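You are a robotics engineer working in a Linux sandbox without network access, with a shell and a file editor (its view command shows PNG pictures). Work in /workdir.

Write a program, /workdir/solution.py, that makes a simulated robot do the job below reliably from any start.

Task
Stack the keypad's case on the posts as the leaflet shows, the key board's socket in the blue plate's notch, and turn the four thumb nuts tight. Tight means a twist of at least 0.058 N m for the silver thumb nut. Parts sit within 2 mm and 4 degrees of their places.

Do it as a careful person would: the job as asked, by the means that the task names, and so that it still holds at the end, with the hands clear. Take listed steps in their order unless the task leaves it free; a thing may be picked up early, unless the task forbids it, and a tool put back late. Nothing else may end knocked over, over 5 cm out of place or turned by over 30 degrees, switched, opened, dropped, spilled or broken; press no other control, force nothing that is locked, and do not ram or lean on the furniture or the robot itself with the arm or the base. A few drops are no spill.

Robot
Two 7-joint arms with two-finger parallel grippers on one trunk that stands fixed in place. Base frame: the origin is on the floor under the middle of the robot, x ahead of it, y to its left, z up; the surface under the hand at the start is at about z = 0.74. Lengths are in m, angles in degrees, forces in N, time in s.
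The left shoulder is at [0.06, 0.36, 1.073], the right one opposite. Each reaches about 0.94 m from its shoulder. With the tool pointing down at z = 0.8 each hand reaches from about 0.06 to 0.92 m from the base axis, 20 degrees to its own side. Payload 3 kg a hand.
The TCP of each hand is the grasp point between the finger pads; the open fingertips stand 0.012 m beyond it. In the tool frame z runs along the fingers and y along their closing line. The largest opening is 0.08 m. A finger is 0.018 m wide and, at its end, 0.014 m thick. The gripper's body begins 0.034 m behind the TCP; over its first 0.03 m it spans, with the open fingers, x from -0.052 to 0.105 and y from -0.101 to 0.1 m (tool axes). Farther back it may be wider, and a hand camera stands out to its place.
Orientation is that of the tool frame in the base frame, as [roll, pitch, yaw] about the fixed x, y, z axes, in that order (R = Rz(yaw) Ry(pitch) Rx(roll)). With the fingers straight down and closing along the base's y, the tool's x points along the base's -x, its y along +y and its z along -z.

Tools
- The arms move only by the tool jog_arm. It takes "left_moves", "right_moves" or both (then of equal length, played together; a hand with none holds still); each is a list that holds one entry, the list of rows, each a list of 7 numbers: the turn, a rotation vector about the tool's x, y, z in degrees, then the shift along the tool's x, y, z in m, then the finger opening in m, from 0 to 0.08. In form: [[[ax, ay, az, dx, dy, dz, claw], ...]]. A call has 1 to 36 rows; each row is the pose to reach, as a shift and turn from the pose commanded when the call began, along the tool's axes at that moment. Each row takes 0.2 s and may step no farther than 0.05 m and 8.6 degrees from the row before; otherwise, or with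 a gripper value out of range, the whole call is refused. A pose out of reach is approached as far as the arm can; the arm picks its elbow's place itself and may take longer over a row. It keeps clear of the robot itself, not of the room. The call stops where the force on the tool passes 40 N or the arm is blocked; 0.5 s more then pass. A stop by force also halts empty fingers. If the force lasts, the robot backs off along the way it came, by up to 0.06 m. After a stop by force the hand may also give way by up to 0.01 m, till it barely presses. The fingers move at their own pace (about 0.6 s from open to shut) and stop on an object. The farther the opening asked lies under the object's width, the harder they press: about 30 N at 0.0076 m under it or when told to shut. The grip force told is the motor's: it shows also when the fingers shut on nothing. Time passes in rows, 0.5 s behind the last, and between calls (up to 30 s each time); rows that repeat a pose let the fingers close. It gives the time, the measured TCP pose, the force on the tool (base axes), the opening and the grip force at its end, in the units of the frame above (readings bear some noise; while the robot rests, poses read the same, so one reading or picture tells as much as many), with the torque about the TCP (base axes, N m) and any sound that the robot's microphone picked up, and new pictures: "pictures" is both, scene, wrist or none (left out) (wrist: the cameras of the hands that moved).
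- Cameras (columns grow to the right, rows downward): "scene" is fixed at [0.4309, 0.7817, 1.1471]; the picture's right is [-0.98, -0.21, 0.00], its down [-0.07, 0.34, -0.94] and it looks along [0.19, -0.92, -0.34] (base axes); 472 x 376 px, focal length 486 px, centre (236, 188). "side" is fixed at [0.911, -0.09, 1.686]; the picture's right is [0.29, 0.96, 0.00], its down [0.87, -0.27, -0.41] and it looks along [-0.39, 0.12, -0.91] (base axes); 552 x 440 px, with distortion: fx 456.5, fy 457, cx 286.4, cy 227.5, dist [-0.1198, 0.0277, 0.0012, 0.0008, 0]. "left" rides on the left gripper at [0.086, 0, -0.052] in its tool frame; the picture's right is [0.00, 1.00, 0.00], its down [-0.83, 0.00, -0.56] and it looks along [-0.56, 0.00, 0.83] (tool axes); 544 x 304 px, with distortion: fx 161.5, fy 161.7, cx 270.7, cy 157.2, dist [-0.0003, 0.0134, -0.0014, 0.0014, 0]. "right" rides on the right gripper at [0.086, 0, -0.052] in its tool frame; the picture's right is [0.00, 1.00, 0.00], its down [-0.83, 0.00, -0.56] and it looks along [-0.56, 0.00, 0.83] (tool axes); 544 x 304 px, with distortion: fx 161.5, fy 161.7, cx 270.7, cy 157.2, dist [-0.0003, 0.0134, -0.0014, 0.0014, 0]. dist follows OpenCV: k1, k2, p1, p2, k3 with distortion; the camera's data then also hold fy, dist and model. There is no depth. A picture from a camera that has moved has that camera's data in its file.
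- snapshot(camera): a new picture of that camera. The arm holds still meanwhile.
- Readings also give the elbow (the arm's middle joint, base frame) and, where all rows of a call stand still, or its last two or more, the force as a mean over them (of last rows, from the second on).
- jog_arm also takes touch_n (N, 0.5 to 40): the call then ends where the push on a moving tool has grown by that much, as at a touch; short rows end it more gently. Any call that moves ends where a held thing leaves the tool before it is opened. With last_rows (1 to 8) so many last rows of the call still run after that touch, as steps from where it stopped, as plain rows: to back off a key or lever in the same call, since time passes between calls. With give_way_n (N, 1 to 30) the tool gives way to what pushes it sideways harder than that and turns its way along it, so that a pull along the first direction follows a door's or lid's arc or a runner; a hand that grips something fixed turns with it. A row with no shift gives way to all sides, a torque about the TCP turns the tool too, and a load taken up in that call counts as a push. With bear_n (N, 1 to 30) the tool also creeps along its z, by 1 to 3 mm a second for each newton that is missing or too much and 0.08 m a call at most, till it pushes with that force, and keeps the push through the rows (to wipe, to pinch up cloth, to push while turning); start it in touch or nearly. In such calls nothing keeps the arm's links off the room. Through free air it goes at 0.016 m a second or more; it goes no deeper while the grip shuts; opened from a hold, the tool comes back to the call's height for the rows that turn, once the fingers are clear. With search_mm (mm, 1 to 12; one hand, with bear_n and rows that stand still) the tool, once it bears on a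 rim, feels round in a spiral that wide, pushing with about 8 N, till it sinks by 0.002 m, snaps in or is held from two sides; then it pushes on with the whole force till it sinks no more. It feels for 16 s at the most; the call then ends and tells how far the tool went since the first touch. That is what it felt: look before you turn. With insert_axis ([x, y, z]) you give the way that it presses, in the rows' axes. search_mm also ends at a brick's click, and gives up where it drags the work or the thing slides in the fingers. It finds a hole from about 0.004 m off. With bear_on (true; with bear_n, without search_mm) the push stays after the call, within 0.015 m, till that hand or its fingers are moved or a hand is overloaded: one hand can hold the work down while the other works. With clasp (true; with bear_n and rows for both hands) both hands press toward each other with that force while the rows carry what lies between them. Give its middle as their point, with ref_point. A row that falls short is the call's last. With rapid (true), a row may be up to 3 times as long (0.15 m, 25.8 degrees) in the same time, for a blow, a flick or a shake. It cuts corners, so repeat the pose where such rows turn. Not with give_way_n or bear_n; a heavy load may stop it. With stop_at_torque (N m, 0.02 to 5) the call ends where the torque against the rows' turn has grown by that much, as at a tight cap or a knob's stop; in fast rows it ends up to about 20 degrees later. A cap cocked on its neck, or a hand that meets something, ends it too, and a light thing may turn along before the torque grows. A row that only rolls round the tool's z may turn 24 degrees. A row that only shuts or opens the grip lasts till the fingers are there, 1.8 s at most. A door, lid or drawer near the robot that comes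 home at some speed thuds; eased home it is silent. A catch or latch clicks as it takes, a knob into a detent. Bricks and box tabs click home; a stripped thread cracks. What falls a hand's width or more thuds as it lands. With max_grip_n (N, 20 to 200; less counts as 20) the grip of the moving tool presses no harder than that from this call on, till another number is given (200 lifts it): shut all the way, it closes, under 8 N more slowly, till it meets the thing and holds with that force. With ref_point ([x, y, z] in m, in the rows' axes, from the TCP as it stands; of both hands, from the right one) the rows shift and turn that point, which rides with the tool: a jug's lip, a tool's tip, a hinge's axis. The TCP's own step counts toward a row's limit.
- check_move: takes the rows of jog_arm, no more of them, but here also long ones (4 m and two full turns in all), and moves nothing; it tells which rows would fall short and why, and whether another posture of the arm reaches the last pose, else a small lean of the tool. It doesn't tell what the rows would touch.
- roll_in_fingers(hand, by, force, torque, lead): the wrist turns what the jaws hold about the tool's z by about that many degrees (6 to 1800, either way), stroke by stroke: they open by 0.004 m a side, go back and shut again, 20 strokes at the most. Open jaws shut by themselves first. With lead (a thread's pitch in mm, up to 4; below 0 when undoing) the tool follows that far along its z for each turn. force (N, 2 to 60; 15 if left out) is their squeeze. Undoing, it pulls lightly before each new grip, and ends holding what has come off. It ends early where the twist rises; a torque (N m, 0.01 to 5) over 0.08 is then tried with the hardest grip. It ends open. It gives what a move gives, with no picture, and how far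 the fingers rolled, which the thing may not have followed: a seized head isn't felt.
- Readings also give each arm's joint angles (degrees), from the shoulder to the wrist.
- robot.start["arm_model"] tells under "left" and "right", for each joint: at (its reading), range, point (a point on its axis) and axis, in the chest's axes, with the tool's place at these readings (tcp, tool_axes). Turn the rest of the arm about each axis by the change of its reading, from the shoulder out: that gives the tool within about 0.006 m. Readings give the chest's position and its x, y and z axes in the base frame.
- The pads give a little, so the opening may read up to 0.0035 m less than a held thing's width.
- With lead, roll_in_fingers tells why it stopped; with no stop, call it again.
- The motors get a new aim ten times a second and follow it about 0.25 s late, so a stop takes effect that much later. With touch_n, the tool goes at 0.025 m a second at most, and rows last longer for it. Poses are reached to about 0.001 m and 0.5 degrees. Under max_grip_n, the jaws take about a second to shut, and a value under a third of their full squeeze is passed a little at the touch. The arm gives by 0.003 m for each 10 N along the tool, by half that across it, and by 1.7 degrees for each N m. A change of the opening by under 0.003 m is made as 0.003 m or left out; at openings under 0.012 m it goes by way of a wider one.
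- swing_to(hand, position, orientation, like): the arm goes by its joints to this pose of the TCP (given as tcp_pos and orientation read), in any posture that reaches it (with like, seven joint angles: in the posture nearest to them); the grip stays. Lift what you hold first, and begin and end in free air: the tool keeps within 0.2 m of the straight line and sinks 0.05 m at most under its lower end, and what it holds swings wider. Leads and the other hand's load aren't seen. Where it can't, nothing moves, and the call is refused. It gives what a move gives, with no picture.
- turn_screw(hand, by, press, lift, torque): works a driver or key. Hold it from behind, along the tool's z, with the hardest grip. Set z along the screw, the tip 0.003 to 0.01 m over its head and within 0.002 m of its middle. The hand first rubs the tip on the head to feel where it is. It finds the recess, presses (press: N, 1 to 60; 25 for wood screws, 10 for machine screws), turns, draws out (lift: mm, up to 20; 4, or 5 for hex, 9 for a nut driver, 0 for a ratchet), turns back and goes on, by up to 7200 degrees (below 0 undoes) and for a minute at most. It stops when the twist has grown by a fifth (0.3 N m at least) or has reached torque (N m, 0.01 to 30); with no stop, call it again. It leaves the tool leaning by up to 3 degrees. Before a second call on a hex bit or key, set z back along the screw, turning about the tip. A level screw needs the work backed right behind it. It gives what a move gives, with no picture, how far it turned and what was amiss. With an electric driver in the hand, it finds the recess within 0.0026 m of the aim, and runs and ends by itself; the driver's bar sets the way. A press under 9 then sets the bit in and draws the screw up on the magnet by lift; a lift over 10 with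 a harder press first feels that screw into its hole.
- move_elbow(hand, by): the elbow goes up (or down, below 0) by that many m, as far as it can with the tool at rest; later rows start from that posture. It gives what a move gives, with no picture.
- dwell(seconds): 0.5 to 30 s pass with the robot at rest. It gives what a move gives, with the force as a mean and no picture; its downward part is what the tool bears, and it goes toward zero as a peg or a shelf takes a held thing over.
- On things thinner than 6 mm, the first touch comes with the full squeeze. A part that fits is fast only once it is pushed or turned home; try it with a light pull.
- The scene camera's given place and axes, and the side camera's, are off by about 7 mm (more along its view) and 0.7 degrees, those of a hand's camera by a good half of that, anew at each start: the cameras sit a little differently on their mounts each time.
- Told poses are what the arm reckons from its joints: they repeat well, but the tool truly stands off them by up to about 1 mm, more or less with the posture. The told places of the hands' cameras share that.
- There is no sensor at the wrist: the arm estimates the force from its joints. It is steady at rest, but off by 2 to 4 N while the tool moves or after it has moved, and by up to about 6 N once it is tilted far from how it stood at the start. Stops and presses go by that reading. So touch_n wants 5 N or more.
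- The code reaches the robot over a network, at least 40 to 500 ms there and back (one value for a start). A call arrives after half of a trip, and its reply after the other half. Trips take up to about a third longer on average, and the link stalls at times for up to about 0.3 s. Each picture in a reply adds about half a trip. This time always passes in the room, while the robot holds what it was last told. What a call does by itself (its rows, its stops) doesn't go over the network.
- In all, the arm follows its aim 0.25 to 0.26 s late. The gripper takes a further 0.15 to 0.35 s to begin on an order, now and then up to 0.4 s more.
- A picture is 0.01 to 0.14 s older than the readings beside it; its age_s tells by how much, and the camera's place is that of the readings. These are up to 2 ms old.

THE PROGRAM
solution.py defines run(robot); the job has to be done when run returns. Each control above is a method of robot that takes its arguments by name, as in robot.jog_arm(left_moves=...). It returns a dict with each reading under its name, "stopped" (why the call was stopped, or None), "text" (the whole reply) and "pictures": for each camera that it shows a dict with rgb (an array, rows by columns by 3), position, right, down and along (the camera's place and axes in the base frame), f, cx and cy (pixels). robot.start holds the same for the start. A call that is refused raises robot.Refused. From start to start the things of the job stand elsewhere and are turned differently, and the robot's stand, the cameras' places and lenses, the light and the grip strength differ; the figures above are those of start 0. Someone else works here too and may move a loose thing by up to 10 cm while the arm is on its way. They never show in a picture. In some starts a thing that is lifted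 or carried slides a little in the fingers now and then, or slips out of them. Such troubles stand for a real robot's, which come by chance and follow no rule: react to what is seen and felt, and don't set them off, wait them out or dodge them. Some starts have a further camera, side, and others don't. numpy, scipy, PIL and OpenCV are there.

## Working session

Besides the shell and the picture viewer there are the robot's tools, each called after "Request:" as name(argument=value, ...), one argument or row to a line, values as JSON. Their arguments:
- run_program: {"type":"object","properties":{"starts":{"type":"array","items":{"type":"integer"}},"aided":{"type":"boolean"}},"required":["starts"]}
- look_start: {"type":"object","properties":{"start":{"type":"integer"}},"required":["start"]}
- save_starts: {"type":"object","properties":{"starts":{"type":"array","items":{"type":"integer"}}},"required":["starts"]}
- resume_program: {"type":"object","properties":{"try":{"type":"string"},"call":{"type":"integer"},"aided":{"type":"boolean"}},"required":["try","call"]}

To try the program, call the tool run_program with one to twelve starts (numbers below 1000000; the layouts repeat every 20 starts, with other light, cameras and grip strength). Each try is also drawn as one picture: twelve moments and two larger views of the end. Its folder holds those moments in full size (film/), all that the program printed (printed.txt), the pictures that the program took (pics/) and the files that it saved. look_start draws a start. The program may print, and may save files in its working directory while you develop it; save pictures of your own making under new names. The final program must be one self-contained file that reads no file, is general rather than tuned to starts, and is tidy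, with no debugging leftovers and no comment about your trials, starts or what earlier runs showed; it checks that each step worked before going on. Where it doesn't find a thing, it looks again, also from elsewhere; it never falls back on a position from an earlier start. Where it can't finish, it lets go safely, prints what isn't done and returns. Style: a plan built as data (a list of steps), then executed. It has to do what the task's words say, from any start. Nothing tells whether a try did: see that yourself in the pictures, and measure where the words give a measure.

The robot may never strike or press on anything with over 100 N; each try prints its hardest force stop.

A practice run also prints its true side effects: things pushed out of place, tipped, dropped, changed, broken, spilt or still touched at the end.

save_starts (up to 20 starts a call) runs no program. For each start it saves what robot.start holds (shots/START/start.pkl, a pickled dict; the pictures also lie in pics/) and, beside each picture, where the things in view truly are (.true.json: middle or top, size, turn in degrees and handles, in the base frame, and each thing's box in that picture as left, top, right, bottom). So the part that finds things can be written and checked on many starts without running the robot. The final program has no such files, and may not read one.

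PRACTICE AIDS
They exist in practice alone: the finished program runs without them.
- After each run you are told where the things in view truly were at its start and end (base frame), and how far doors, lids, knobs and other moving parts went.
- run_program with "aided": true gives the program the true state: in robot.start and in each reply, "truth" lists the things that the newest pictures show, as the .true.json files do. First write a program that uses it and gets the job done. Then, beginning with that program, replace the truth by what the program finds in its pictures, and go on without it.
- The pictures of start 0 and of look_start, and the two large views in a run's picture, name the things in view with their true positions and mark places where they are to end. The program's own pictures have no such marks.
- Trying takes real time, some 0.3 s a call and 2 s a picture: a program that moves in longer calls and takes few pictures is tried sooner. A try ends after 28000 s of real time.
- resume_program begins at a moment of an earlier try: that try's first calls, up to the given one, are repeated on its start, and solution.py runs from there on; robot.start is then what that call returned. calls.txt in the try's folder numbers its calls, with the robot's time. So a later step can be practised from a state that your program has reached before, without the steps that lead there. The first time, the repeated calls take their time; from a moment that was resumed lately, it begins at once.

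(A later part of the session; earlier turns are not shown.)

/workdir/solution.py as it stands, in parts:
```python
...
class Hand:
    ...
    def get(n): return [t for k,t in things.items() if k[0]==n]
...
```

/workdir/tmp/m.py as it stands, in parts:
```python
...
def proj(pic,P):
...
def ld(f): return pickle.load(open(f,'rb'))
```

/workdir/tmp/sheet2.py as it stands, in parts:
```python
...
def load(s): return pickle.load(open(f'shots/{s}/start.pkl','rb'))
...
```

View /workdir/tmp/a.png

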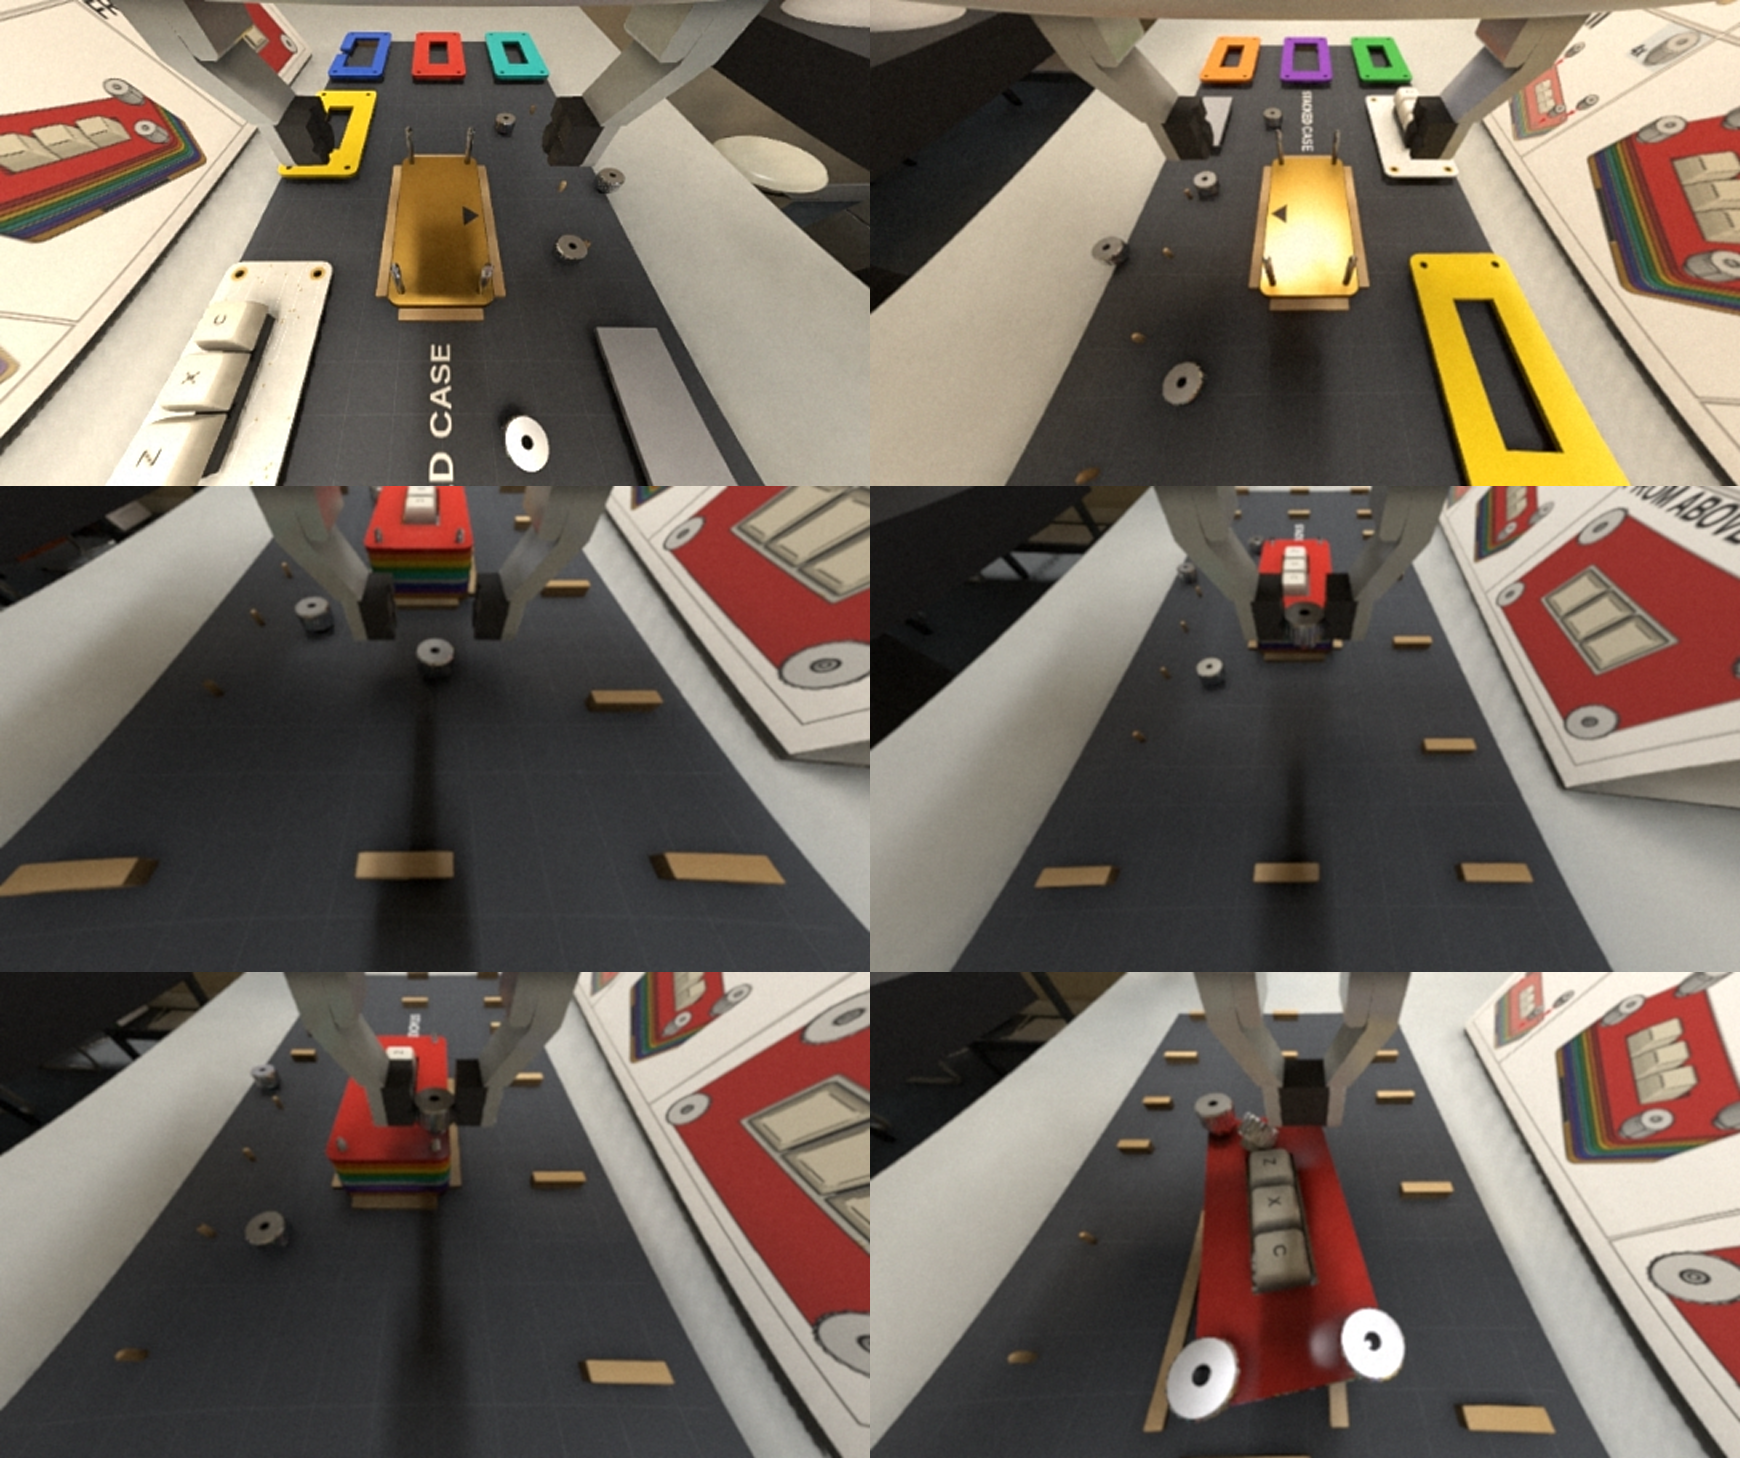

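```bash
cd /workdir; cat > tmp/v1.py <<'E'
import sys; sys.path.insert(0,'tmp')
from m import *
a=cv2.imread('start0/pics/000_scene.png'); print(a.shape)
b=cv2.imread('runs/007_start13/film/08_173s.png'); print(b.shape)
s=pickle.load(open('shots/0/start.pkl','rb'))
a=s['pictures']['scene']['rgb'][...,::-1]
a=cv2.resize(np.ascontiguousarray(a),None,fx=2,fy=2,interpolation=cv2.INTER_CUBIC)
b=cv2.resize(b,(int(b.shape[1]*a.shape[0]/b.shape[0]),a.shape[0]))
cv2.imwrite('tmp/a.png',np.hstack([a,b]))
for i in range(20):
    s=pickle.load(open(f'shots/{i}/start.pkl','rb'))
    print(i,[ (round(s['pictures'][h]['f']),round(s['pictures'][h]['cx']),round(s['pictures'][h]['cy']),s['pictures'][h]['rgb'].shape[:2],np.round(s['pictures'][h]['dist'][:2],3).tolist()) for h in ('left','right')], s['chest position'], s['left_tcp_pos'], s['right_tcp_pos'])
E
python3 tmp/v1.py
```

```text
(376, 472, 3)
(400, 640, 3)
0 [(162, 271, 157, (304, 544), [-0.0, 0.013]), (162, 271, 157, (304, 544), [-0.0, 0.013])] [-0.0001, 0.0001, 1.0729] [0.5127, 0.2808, 0.995] [0.5362, -0.1545, 1.0276]
1 [(162, 271, 157, (304, 544), [-0.0, 0.013]), (162, 271, 157, (304, 544), [-0.0, 0.013])] [0.0, 0.0001, 1.0731] [0.5829, 0.2662, 0.9922] [0.5823, -0.1981, 1.0593]
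2 [(162, 271, 157, (304, 544), [-0.0, 0.013]), (162, 271, 157, (304, 544), [-0.0, 0.013])] [0.0001, -0.0002, 1.073] [0.5895, 0.2669, 1.0177] [0.5199, -0.1792, 1.0597]
3 [(162, 271, 157, (304, 544), [-0.0, 0.013]), (162, 271, 157, (304, 544), [-0.0, 0.013])] [-0.0, 0.0, 1.0731] [0.5029, 0.468, 1.0297] [0.5462, -0.094, 1.0096]
4 [(162, 271, 157, (304, 544), [-0.0, 0.013]), (162, 271, 157, (304, 544), [-0.0, 0.013])] [0.0001, 0.0, 1.0729] [0.5823, 0.2285, 1.0425] [0.5534, -0.349, 0.9924]
5 [(162, 271, 157, (304, 544), [-0.0, 0.013]), (162, 271, 157, (304, 544), [-0.0, 0.013])] [-0.0, 0.0001, 1.073] [0.5166, 0.2356, 1.028] [0.5842, -0.2508, 1.0491]
6 [(162, 271, 157, (304, 544), [-0.0, 0.013]), (162, 271, 157, (304, 544), [-0.0, 0.013])] [0.0, -0.0001, 1.073] [0.5922, 0.2228, 1.0855] [0.5567, -0.2745, 1.0845]
7 [(162, 271, 157, (304, 544), [-0.0, 0.013]), (162, 271, 157, (304, 544), [-0.0, 0.013])] [-0.0, 0.0002, 1.0731] [0.6062, 0.251, 1.0566] [0.5823, -0.1461, 1.0816]
8 [(162, 271, 157, (304, 544), [-0.0, 0.013]), (162, 271, 157, (304, 544), [-0.0, 0.013])] [0.0001, -0.0001, 1.0729] [0.6007, 0.2477, 1.0214] [0.5085, -0.1969, 0.9861]
9 [(162, 271, 157, (304, 544), [-0.0, 0.013]), (162, 271, 157, (304, 544), [-0.0, 0.013])] [0.0, -0.0001, 1.0729] [0.5968, 0.3014, 0.9949] [0.5153, -0.1802, 1.0594]
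10 [(162, 271, 157, (304, 544), [-0.0, 0.013]), (162, 271, 157, (304, 544), [-0.0, 0.013])] [0.0001, -0.0, 1.073] [0.59, 0.2487, 1.0306] [0.5515, -0.2434, 1.0855]
11 [(162, 271, 157, (304, 544), [-0.0, 0.013]), (162, 271, 157, (304, 544), [-0.0, 0.013])] [-0.0001, -0.0001, 1.073] [0.5314, 0.3069, 0.9987] [0.6604, -0.2132, 1.0243]
12 [(162, 271, 157, (304, 544), [-0.0, 0.013]), (162, 271, 157, (304, 544), [-0.0, 0.013])] [0.0, 0.0, 1.0729] [0.5227, 0.2334, 1.0841] [0.5164, -0.2067, 1.0167]
13 [(162, 271, 157, (304, 544), [-0.0, 0.013]), (162, 271, 157, (304, 544), [-0.0, 0.013])] [0.0001, -0.0002, 1.0731] [0.6406, 0.2167, 1.0771] [0.4813, -0.1925, 1.0549]
14 [(162, 271, 157, (304, 544), [-0.0, 0.013]), (162, 271, 157, (304, 544), [-0.0, 0.013])] [0.0001, 0.0, 1.0729] [0.5615, 0.2303, 1.0438] [0.5926, -0.2134, 1.0604]
15 [(162, 271, 157, (304, 544), [-0.0, 0.013]), (162, 271, 157, (304, 544), [-0.0, 0.013])] [-0.0, 0.0, 1.0729] [0.5142, 0.2743, 1.0945] [0.5467, -0.1749, 1.0663]
16 [(162, 271, 157, (304, 544), [-0.0, 0.013]), (162, 271, 157, (304, 544), [-0.0, 0.013])] [0.0001, -0.0, 1.0729] [0.5056, 0.2182, 1.0272] [0.5365, -0.2288, 1.0118]
17 [(162, 271, 157, (304, 544), [-0.0, 0.013]), (162, 271, 157, (304, 544), [-0.0, 0.013])] [0.0, -0.0, 1.073] [0.5684, 0.2075, 1.0336] [0.5388, -0.2887, 0.9972]
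18 [(162, 271, 157, (304, 544), [-0.0, 0.013]), (162, 271, 157, (304, 544), [-0.0, 0.013])] [-0.0001, -0.0, 1.073] [0.5468, 0.2333, 1.0354] [0.5031, -0.2087, 1.0621]
19 [(162, 271, 157, (304, 544), [-0.0, 0.013]), (162, 271, 157, (304, 544), [-0.0, 0.013])] [0.0001, -0.0001, 1.073] [0.5921, 0.2536, 1.0593] [0.5757, -0.2314, 1.0797]
```

View /workdir/tmp/a.png

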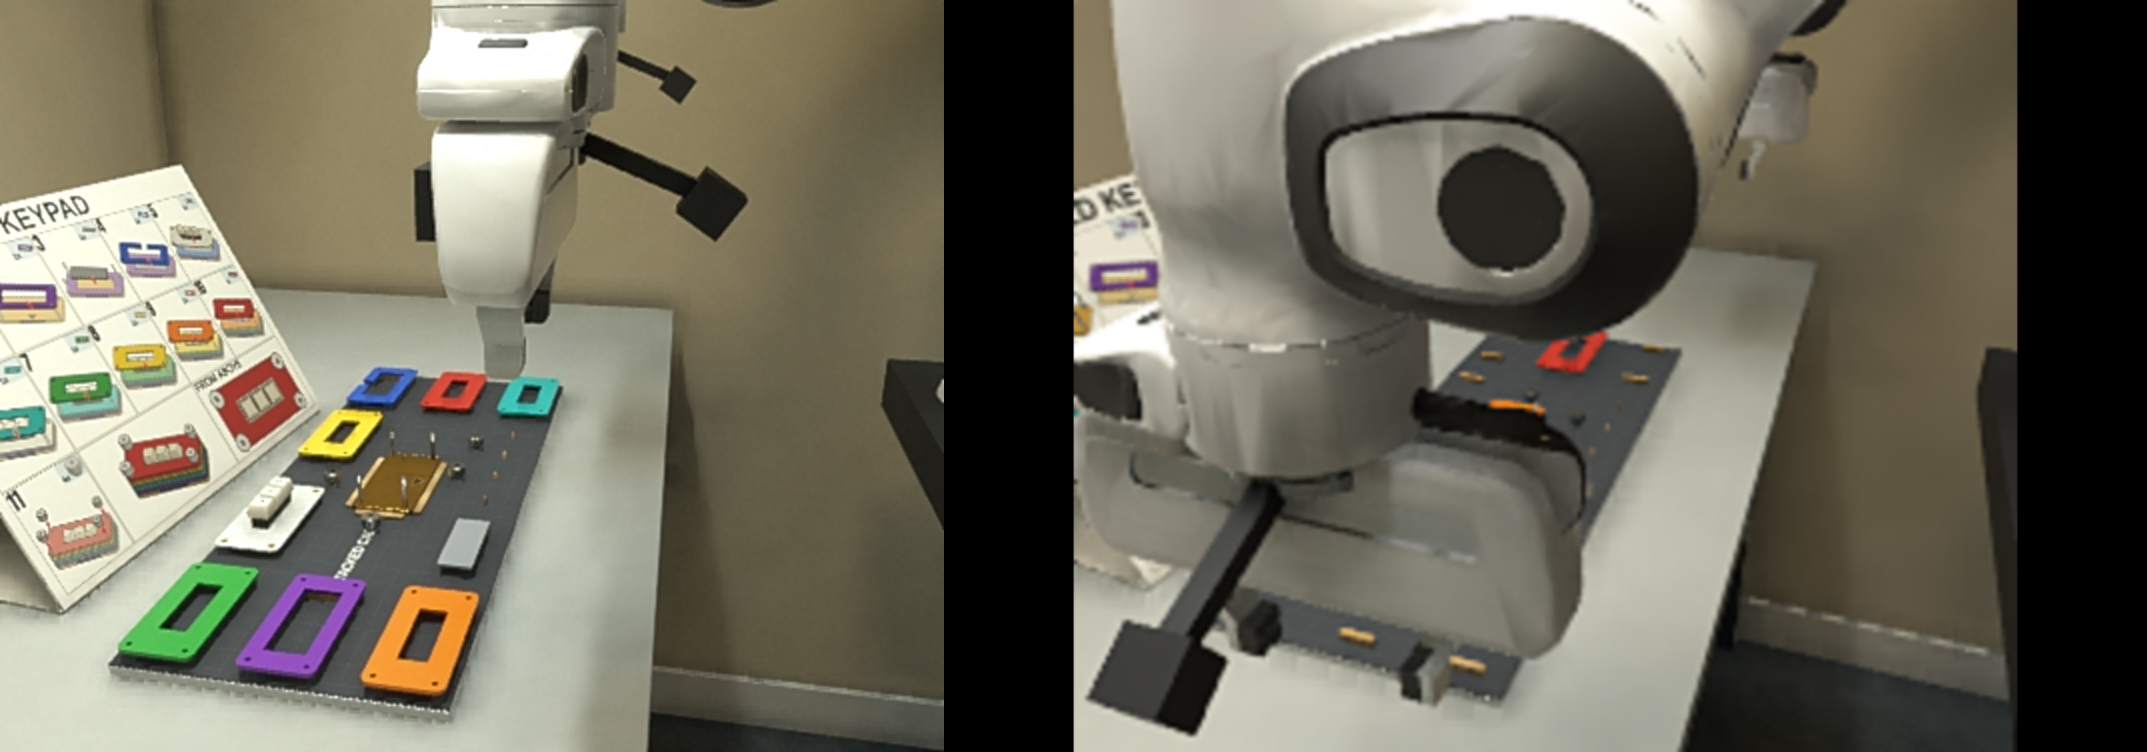

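```bash
cd /workdir; cat > tmp/v1.py <<'E'
import sys; sys.path.insert(0,'tmp')
from m import *
for d in sorted(glob.glob('runs/010*')):
    o=[]
    for h in ('left','right'):
        v=ld(d+f'/far_{h}.pkl'); p=v['pic']; T=v['tool']
        R=T[:3,:3].T
        o.append((round(p['f']),round(p['cx']),round(p['cy']),p['rgb'].shape[:2],np.round(R@(p['position']-T[:3,3])*1000,1).tolist(),np.round(R@p['along'],2).tolist()))
    print(d[-2:],o)
E
python3 tmp/v1.py
```

```text
21 [(162, 271, 157, (304, 544), [85.6, -0.1, -51.7], [-0.56, -0.0, 0.83]), (162, 271, 157, (304, 544), [87.2, -0.5, -51.9], [-0.56, -0.0, 0.83])]
23 [(162, 271, 157, (304, 544), [85.9, 1.1, -51.4], [-0.56, -0.0, 0.83]), (162, 271, 157, (304, 544), [86.7, -0.2, -52.0], [-0.56, -0.0, 0.83])]
24 [(162, 271, 157, (304, 544), [85.3, 0.0, -51.1], [-0.56, 0.0, 0.83]), (162, 271, 157, (304, 544), [86.7, -0.3, -51.7], [-0.56, 0.0, 0.83])]
25 [(162, 271, 157, (304, 544), [85.9, 0.8, -51.8], [-0.56, -0.0, 0.83]), (162, 271, 157, (304, 544), [86.8, -0.2, -51.4], [-0.56, 0.0, 0.83])]
28 [(162, 271, 157, (304, 544), [86.2, 1.3, -51.7], [-0.56, -0.0, 0.83]), (162, 271, 157, (304, 544), [86.6, -0.2, -52.1], [-0.56, -0.0, 0.83])]
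29 [(162, 271, 157, (304, 544), [86.0, -0.4, -51.1], [-0.56, -0.0, 0.83]), (162, 271, 157, (304, 544), [85.7, 0.7, -52.6], [-0.56, 0.0, 0.83])]
30 [(162, 271, 157, (304, 544), [85.3, -0.1, -51.9], [-0.56, -0.0, 0.83]), (162, 271, 157, (304, 544), [86.3, -0.2, -52.6], [-0.56, 0.0, 0.83])]
32 [(162, 271, 157, (304, 544), [85.4, 0.5, -52.0], [-0.56, -0.0, 0.83]), (162, 271, 157, (304, 544), [86.2, -0.4, -52.0], [-0.56, 0.0, 0.83])]
34 [(162, 271, 157, (304, 544), [85.7, 0.9, -51.9], [-0.56, -0.0, 0.83]), (162, 271, 157, (304, 544), [86.6, 0.2, -51.5], [-0.56, 0.0, 0.83])]
37 [(162, 271, 157, (304, 544), [87.0, -0.3, -51.1], [-0.56, 0.0, 0.83]), (162, 271, 157, (304, 544), [86.3, -0.3, -52.3], [-0.56, 0.0, 0.83])]
38 [(162, 271, 157, (304, 544), [87.0, -0.2, -51.8], [-0.56, 0.0, 0.83]), (162, 271, 157, (304, 544), [85.9, -0.4, -52.3], [-0.56, 0.0, 0.83])]
39 [(162, 271, 157, (304, 544), [87.7, 0.0, -51.0], [-0.56, -0.0, 0.83]), (162, 271, 157, (304, 544), [86.1, 0.8, -51.6], [-0.56, -0.0, 0.83])]
```

```bash
cd /workdir; cat > tmp/v1.py <<'E'
import sys; sys.path.insert(0,'tmp')
from m import *
for d in ['runs/010_start21','runs/010_start39']:
    for f in sorted(glob.glob(d+'/*.pkl')):
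        v=ld(f)
        if not isinstance(v,dict): continue
        p=v['pic']; T=v['tool']; R=T[:3,:3].T
        if v['hand']=='left': print(f[-22:],np.round(R@(p['position']-T[:3,3])*1000,1).tolist(),np.round(R@p['along'],4).tolist(),np.round(R@p['right'],4).tolist(),p['age_s'])
from scipy.spatial.transform import Rotation
for i in range(6):
    s=pickle.load(open(f'shots/{i}/start.pkl','rb'))
    for h in ('left','right'):
        R=Rotation.from_euler('xyz',s[h+'_orientation'],degrees=True).as_matrix().T; p=s['pictures'][h]
        print(i,h,np.round(R@(p['position']-s[h+'_tcp_pos'])*1000,1).tolist(),np.round(R@p['along'],4).tolist(),np.round(R@p['right'],4).tolist())
E
python3 tmp/v1.py
```

```text
_start21/cal_left0.pkl [85.8, -0.8, -51.2] [-0.5615, -0.0012, 0.8275] [-0.0004, 1.0001, 0.0011] 0.106
_start21/cal_left1.pkl [85.7, -0.1, -51.7] [-0.5635, 0.0013, 0.8262] [0.0029, 1.0001, 0.0003] 0.116
_start21/cal_left2.pkl [86.4, 0.8, -51.5] [-0.5635, 0.0009, 0.8261] [0.0012, 1.0, -0.0003] 0.103
_start21/cal_left3.pkl [87.4, -0.2, -51.3] [-0.5624, 0.0015, 0.8269] [0.0014, 0.9999, -0.0009] 0.103
_start21/cal_left4.pkl [85.9, 0.2, -52.0] [-0.5639, 0.0012, 0.8258] [-0.0013, 1.0, -0.0024] 0.121
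0_start21/far_left.pkl [85.6, -0.1, -51.7] [-0.5615, -0.0042, 0.8276] [-0.0009, 1.0, 0.0044] 0.118
s/010_start21/foam.pkl [85.9, -0.2, -51.9] [-0.5628, 0.0003, 0.8266] [-0.0009, 1.0, -0.0009] 0.135
s/010_start21/key0.pkl [85.7, -0.2, -51.3] [-0.5634, -0.0024, 0.8262] [-0.0019, 1.0, 0.0015] 0.132
s/010_start21/key1.pkl [86.9, 0.7, -51.0] [-0.5634, 0.0009, 0.8263] [-0.0006, 1.0, -0.0014] 0.119
_start21/mid_left0.pkl [85.4, -0.2, -51.7] [-0.5632, -0.0008, 0.8263] [-0.0016, 1.0, -0.0001] 0.127
_start21/mid_left1.pkl [85.9, 0.2, -51.9] [-0.5649, -0.0011, 0.8251] [-0.0006, 1.0, 0.0008] 0.103
start21/stack_left.pkl [86.2, 0.8, -51.7] [-0.5639, 0.0023, 0.826] [0.0017, 1.0, -0.0016] 0.119
_start39/cal_left0.pkl [87.5, 0.2, -50.8] [-0.5628, -0.0027, 0.8266] [-0.0007, 1.0, 0.0028] 0.024
_start39/cal_left1.pkl [87.1, 0.2, -50.7] [-0.5652, 0.0002, 0.8249] [-0.0014, 1.0, -0.001] 0.053
_start39/cal_left2.pkl [86.1, -0.8, -51.1] [-0.5628, 0.0027, 0.8265] [0.0023, 1.0, -0.0019] 0.035
_start39/cal_left3.pkl [86.2, 0.2, -51.1] [-0.5614, 0.0028, 0.8276] [0.0018, 1.0, -0.002] 0.033
_start39/cal_left4.pkl [85.6, -0.3, -51.6] [-0.5629, 0.0013, 0.8266] [-0.0014, 1.0, -0.0025] 0.046
0_start39/far_left.pkl [87.7, 0.0, -51.0] [-0.5638, -0.0033, 0.8258] [-0.0004, 1.0, 0.0037] 0.035
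s/010_start39/foam.pkl [86.2, -0.4, -51.2] [-0.5623, 0.0007, 0.827] [0.0006, 1.0, -0.0003] 0.039
s/010_start39/key0.pkl [87.1, -0.0, -51.4] [-0.5633, -0.0011, 0.8263] [-0.0024, 1.0, -0.0001] 0.024
s/010_start39/key1.pkl [87.0, -1.9, -51.2] [-0.564, 0.0029, 0.8258] [0.0023, 1.0, -0.0018] 0.05
_start39/mid_left0.pkl [87.0, -0.8, -51.5] [-0.5641, -0.0015, 0.8258] [-0.002, 1.0, 0.0004] 0.028
_start39/mid_left1.pkl [87.2, -0.0, -50.7] [-0.5652, -0.0012, 0.8249] [-0.0001, 1.0, 0.0013] 0.029
010_start39/nut0_0.pkl [86.8, -0.1, -51.3] [-0.5615, -0.0026, 0.8275] [-0.0009, 1.0, 0.0025] 0.043
010_start39/nut0_1.pkl [86.2, -0.9, -51.0] [-0.5635, 0.0026, 0.8261] [0.0021, 1.0, -0.0016] 0.044
010_start39/nut1_0.pkl [88.4, -0.9, -51.3] [-0.5626, -0.0024, 0.8268] [-0.0029, 1.0, 0.001] 0.034
010_start39/nut1_1.pkl [86.0, -0.4, -51.2] [-0.563, 0.0014, 0.8264] [-0.0025, 1.0, -0.0033] 0.051
start39/stack_left.pkl [86.3, -0.9, -51.3] [-0.5633, 0.0025, 0.8263] [0.0012, 1.0, -0.0022] 0.027
0 left [86.7, 0.7, -51.6] [-0.562, -0.0009, 0.8272] [-0.0002, 1.0, 0.0009]
0 right [86.5, -0.2, -51.6] [-0.5627, 0.0002, 0.8266] [0.0011, 1.0, 0.0005]
1 left [87.1, -0.1, -51.8] [-0.5606, 0.0004, 0.8281] [0.0004, 1.0, -0.0003]
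1 right [86.3, 0.0, -51.9] [-0.5614, -0.0001, 0.8275] [0.0001, 1.0, 0.0003]
2 left [86.6, -0.6, -51.6] [-0.5624, -0.0003, 0.8269] [-0.0009, 1.0, -0.0001]
2 right [86.1, 0.0, -51.8] [-0.5622, -0.0004, 0.827] [-0.0006, 1.0, 0.0001]
3 left [86.4, -1.0, -51.2] [-0.5616, 0.0006, 0.8274] [-0.0004, 1.0, -0.001]
3 right [86.2, 0.2, -51.7] [-0.5613, 0.0005, 0.8276] [-0.0003, 1.0, -0.0008]
4 left [86.8, 0.2, -51.5] [-0.561, -0.0017, 0.8278] [-0.0015, 1.0, 0.001]
4 right [86.3, -0.2, -51.9] [-0.5619, -0.0013, 0.8272] [-0.0009, 1.0, 0.001]
5 left [85.7, 0.4, -51.8] [-0.5628, -0.0003, 0.8267] [-0.0009, 1.0, -0.0004]
5 right [86.4, -0.3, -51.7] [-0.5635, 0.0016, 0.8262] [0.0012, 1.0, -0.001]
```

```bash
cd /workdir; cat > tmp/v1.py <<'E'
import sys; sys.path.insert(0,'tmp')
from m import *
from collections import defaultdict
S=defaultdict(list)
for d in sorted(glob.glob('runs/010*')):
    T=ld(d+'/truth.pkl')
    b=[t for t in T if 'kit board' in t['name']][0]['centre']
    for f in glob.glob(d+'/far*.pkl')+glob.glob(d+'/mid*.pkl'):
        v=ld(f); p=v['pic']; hsv=cv2.cvtColor(cv2.GaussianBlur(p['rgb'],(3,3),0).astype(np.float32)/255,cv2.COLOR_RGB2HSV)
        items=[(t['name'],np.array(t['centre'])*[1,1,0]+[0,0,.76 if 'brass' not in t['name'] else .756],[(0,.046,0),(0,-.046,0)] if 'foam' not in t['name'] else [(0,.02,0),(0,-.02,0)]) for t in T if 'plate' in t['name'] or 'foam' in t['name']]
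        items+=[('board',np.array(b)*[1,1,0]+[0,0,.75],[(0,-.15,0),(-.04,.12,0)]),('table',np.array(b)*[1,1,0]+[0,0,.74],[(-.15,-.2,0),(-.15,.2,0)])]
        for n,c,offs in items:
            for u in proj(p,c+np.array(offs)):
                if 5<u[0]<538 and 5<u[1]<195: S[n].append(hsv[int(u[1]+.5),int(u[0]+.5)])
for n,a in S.items():
    a=np.array(a); h=a[:,0]; h=np.where(h>330,h-360,h)
    print(f'{n:22}',len(a),'H',np.round(np.percentile(h,[1,10,50,90,99])),'S',np.round(np.percentile(a[:,1],[1,10,50,90,99]),2),'V',np.round(np.percentile(a[:,2],[1,10,50,90,99]),2))
print([ (t['name'],t['size']) for t in T])
E
python3 tmp/v1.py
```

```text
purple case plate      84 H [268. 271. 276. 286. 291.] S [0.3  0.52 0.58 0.61 0.62] V [0.4  0.5  0.67 0.79 0.94]
blue case plate        28 H [220. 221. 222. 224. 228.] S [0.3  0.65 0.71 0.74 0.75] V [0.34 0.54 0.71 0.82 0.86]
teal case plate        113 H [154. 170. 176. 180. 182.] S [0.08 0.67 0.74 0.77 0.79] V [0.42 0.5  0.63 0.73 0.94]
green case plate       27 H [113. 116. 122. 126. 127.] S [0.49 0.54 0.58 0.6  0.61] V [0.52 0.6  0.69 0.8  0.82]
yellow case plate      28 H [48. 49. 52. 58. 60.] S [0.63 0.67 0.77 0.86 0.88] V [0.71 0.85 0.93 1.   1.  ]
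orange case plate      116 H [18. 28. 30. 33. 38.] S [0.13 0.55 0.83 0.9  0.92] V [0.71 0.81 0.94 1.   1.  ]
red case plate         82 H [ 2.  4.  5.  6. 17.] S [0.22 0.73 0.77 0.81 0.85] V [0.51 0.58 0.72 0.86 0.99]
grey foam pad          144 H [  0.  26.  95. 240. 300.] S [0.   0.01 0.04 0.12 0.16] V [0.37 0.43 0.64 0.78 0.89]
brass bottom plate     96 H [35. 36. 39. 44. 50.] S [0.53 0.61 0.68 0.74 0.77] V [0.38 0.46 0.6  0.94 1.  ]
board                  118 H [  0.  30. 193. 228. 300.] S [0.   0.03 0.08 0.14 0.23] V [0.14 0.19 0.29 0.37 0.42]
table                  118 H [ 14.  38.  54. 106. 152.] S [0.01 0.03 0.07 0.18 0.2 ] V [0.5  0.58 0.7  0.83 0.97]
[('purple case plate', [0.112, 0.054, 0.003]), ('blue case plate', [0.112, 0.054, 0.003]), ('white key board', [0.112, 0.054, 0.026]), ('teal case plate', [0.112, 0.054, 0.003]), ('green case plate', [0.112, 0.054, 0.003]), ('yellow case plate', [0.112, 0.054, 0.003]), ('orange case plate', [0.112, 0.054, 0.003]), ('red case plate', [0.112, 0.054, 0.003]), ('grey foam pad', [0.073, 0.027, 0.003]), ('silver thumb nut', [0.016, 0.016, 0.013]), ('silver thumb nut', [0.016, 0.016, 0.013]), ('silver thumb nut', [0.016, 0.016, 0.013]), ('silver thumb nut', [0.016, 0.016, 0.013]), ('brass bottom plate', [0.112, 0.054, 0.035]), ('black kit board', [0.58, 0.23, 0.018]), ('green plug', [0.01, 0.01, 0.049]), ('leaflet', [0.42, 0.193, 0.265])]
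```

```bash
cd /workdir; cat > tmp/v2.py <<'E'
import sys; sys.path.insert(0,'tmp')
from m import *
ims=[]
for d in sorted(glob.glob('runs/010*')):
    T=ld(d+'/truth.pkl'); N=[t for t in T if 'nut' in t['name']]
    row=[]
    for j in range(4):
        for i in range(2):
            try: v=ld(d+f'/nut{j}_{i}.pkl')
            except Exception: row.append(np.zeros((200,200,3),np.uint8)); continue
            u=proj(v['pic'],np.array([N[j]['centre']]))[0]
            im=cv2.getRectSubPix(v['pic']['rgb'],(50,50),tuple(map(float,u)))[::-1,::-1,::-1]
            im=cv2.resize(np.ascontiguousarray(im),(200,200),interpolation=cv2.INTER_CUBIC)
            cv2.putText(im,f"{d[-2:]}.{j} t{N[j].get('tilt')}",(2,14),0,.5,(0,255,0))
            row.append(im)
    ims.append(np.hstack(row))
    print(d[-2:],[(t['centre'],t.get('tilt'),t['foot_top_z']) for t in N if t.get('tilt')or t['centre'][2]<0.752])
cv2.imwrite('tmp/a.png',np.vstack(ims[:6])); cv2.imwrite('tmp/b.png',np.vstack(ims[6:]))
E
python3 tmp/v2.py
```

```text
21 [([0.421, -0.144, 0.748], 51, [0.735, 0.761])]
23 [([0.586, 0.218, 0.748], 90, [0.74, 0.756])]
24 []
25 [([0.58, -0.001, 0.746], 180, [0.74, 0.753]), ([0.593, -0.051, 0.746], 0, [0.74, 0.753])]
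28 []
29 [([0.424, 0.012, 0.746], 180, [0.74, 0.753])]
30 [([0.577, -0.015, 0.746], 180, [0.74, 0.753])]
32 []
34 []
37 [([0.524, -0.161, 0.746], 180, [0.74, 0.753])]
38 [([0.543, -0.09, 0.746], 0, [0.74, 0.753])]
39 []
```

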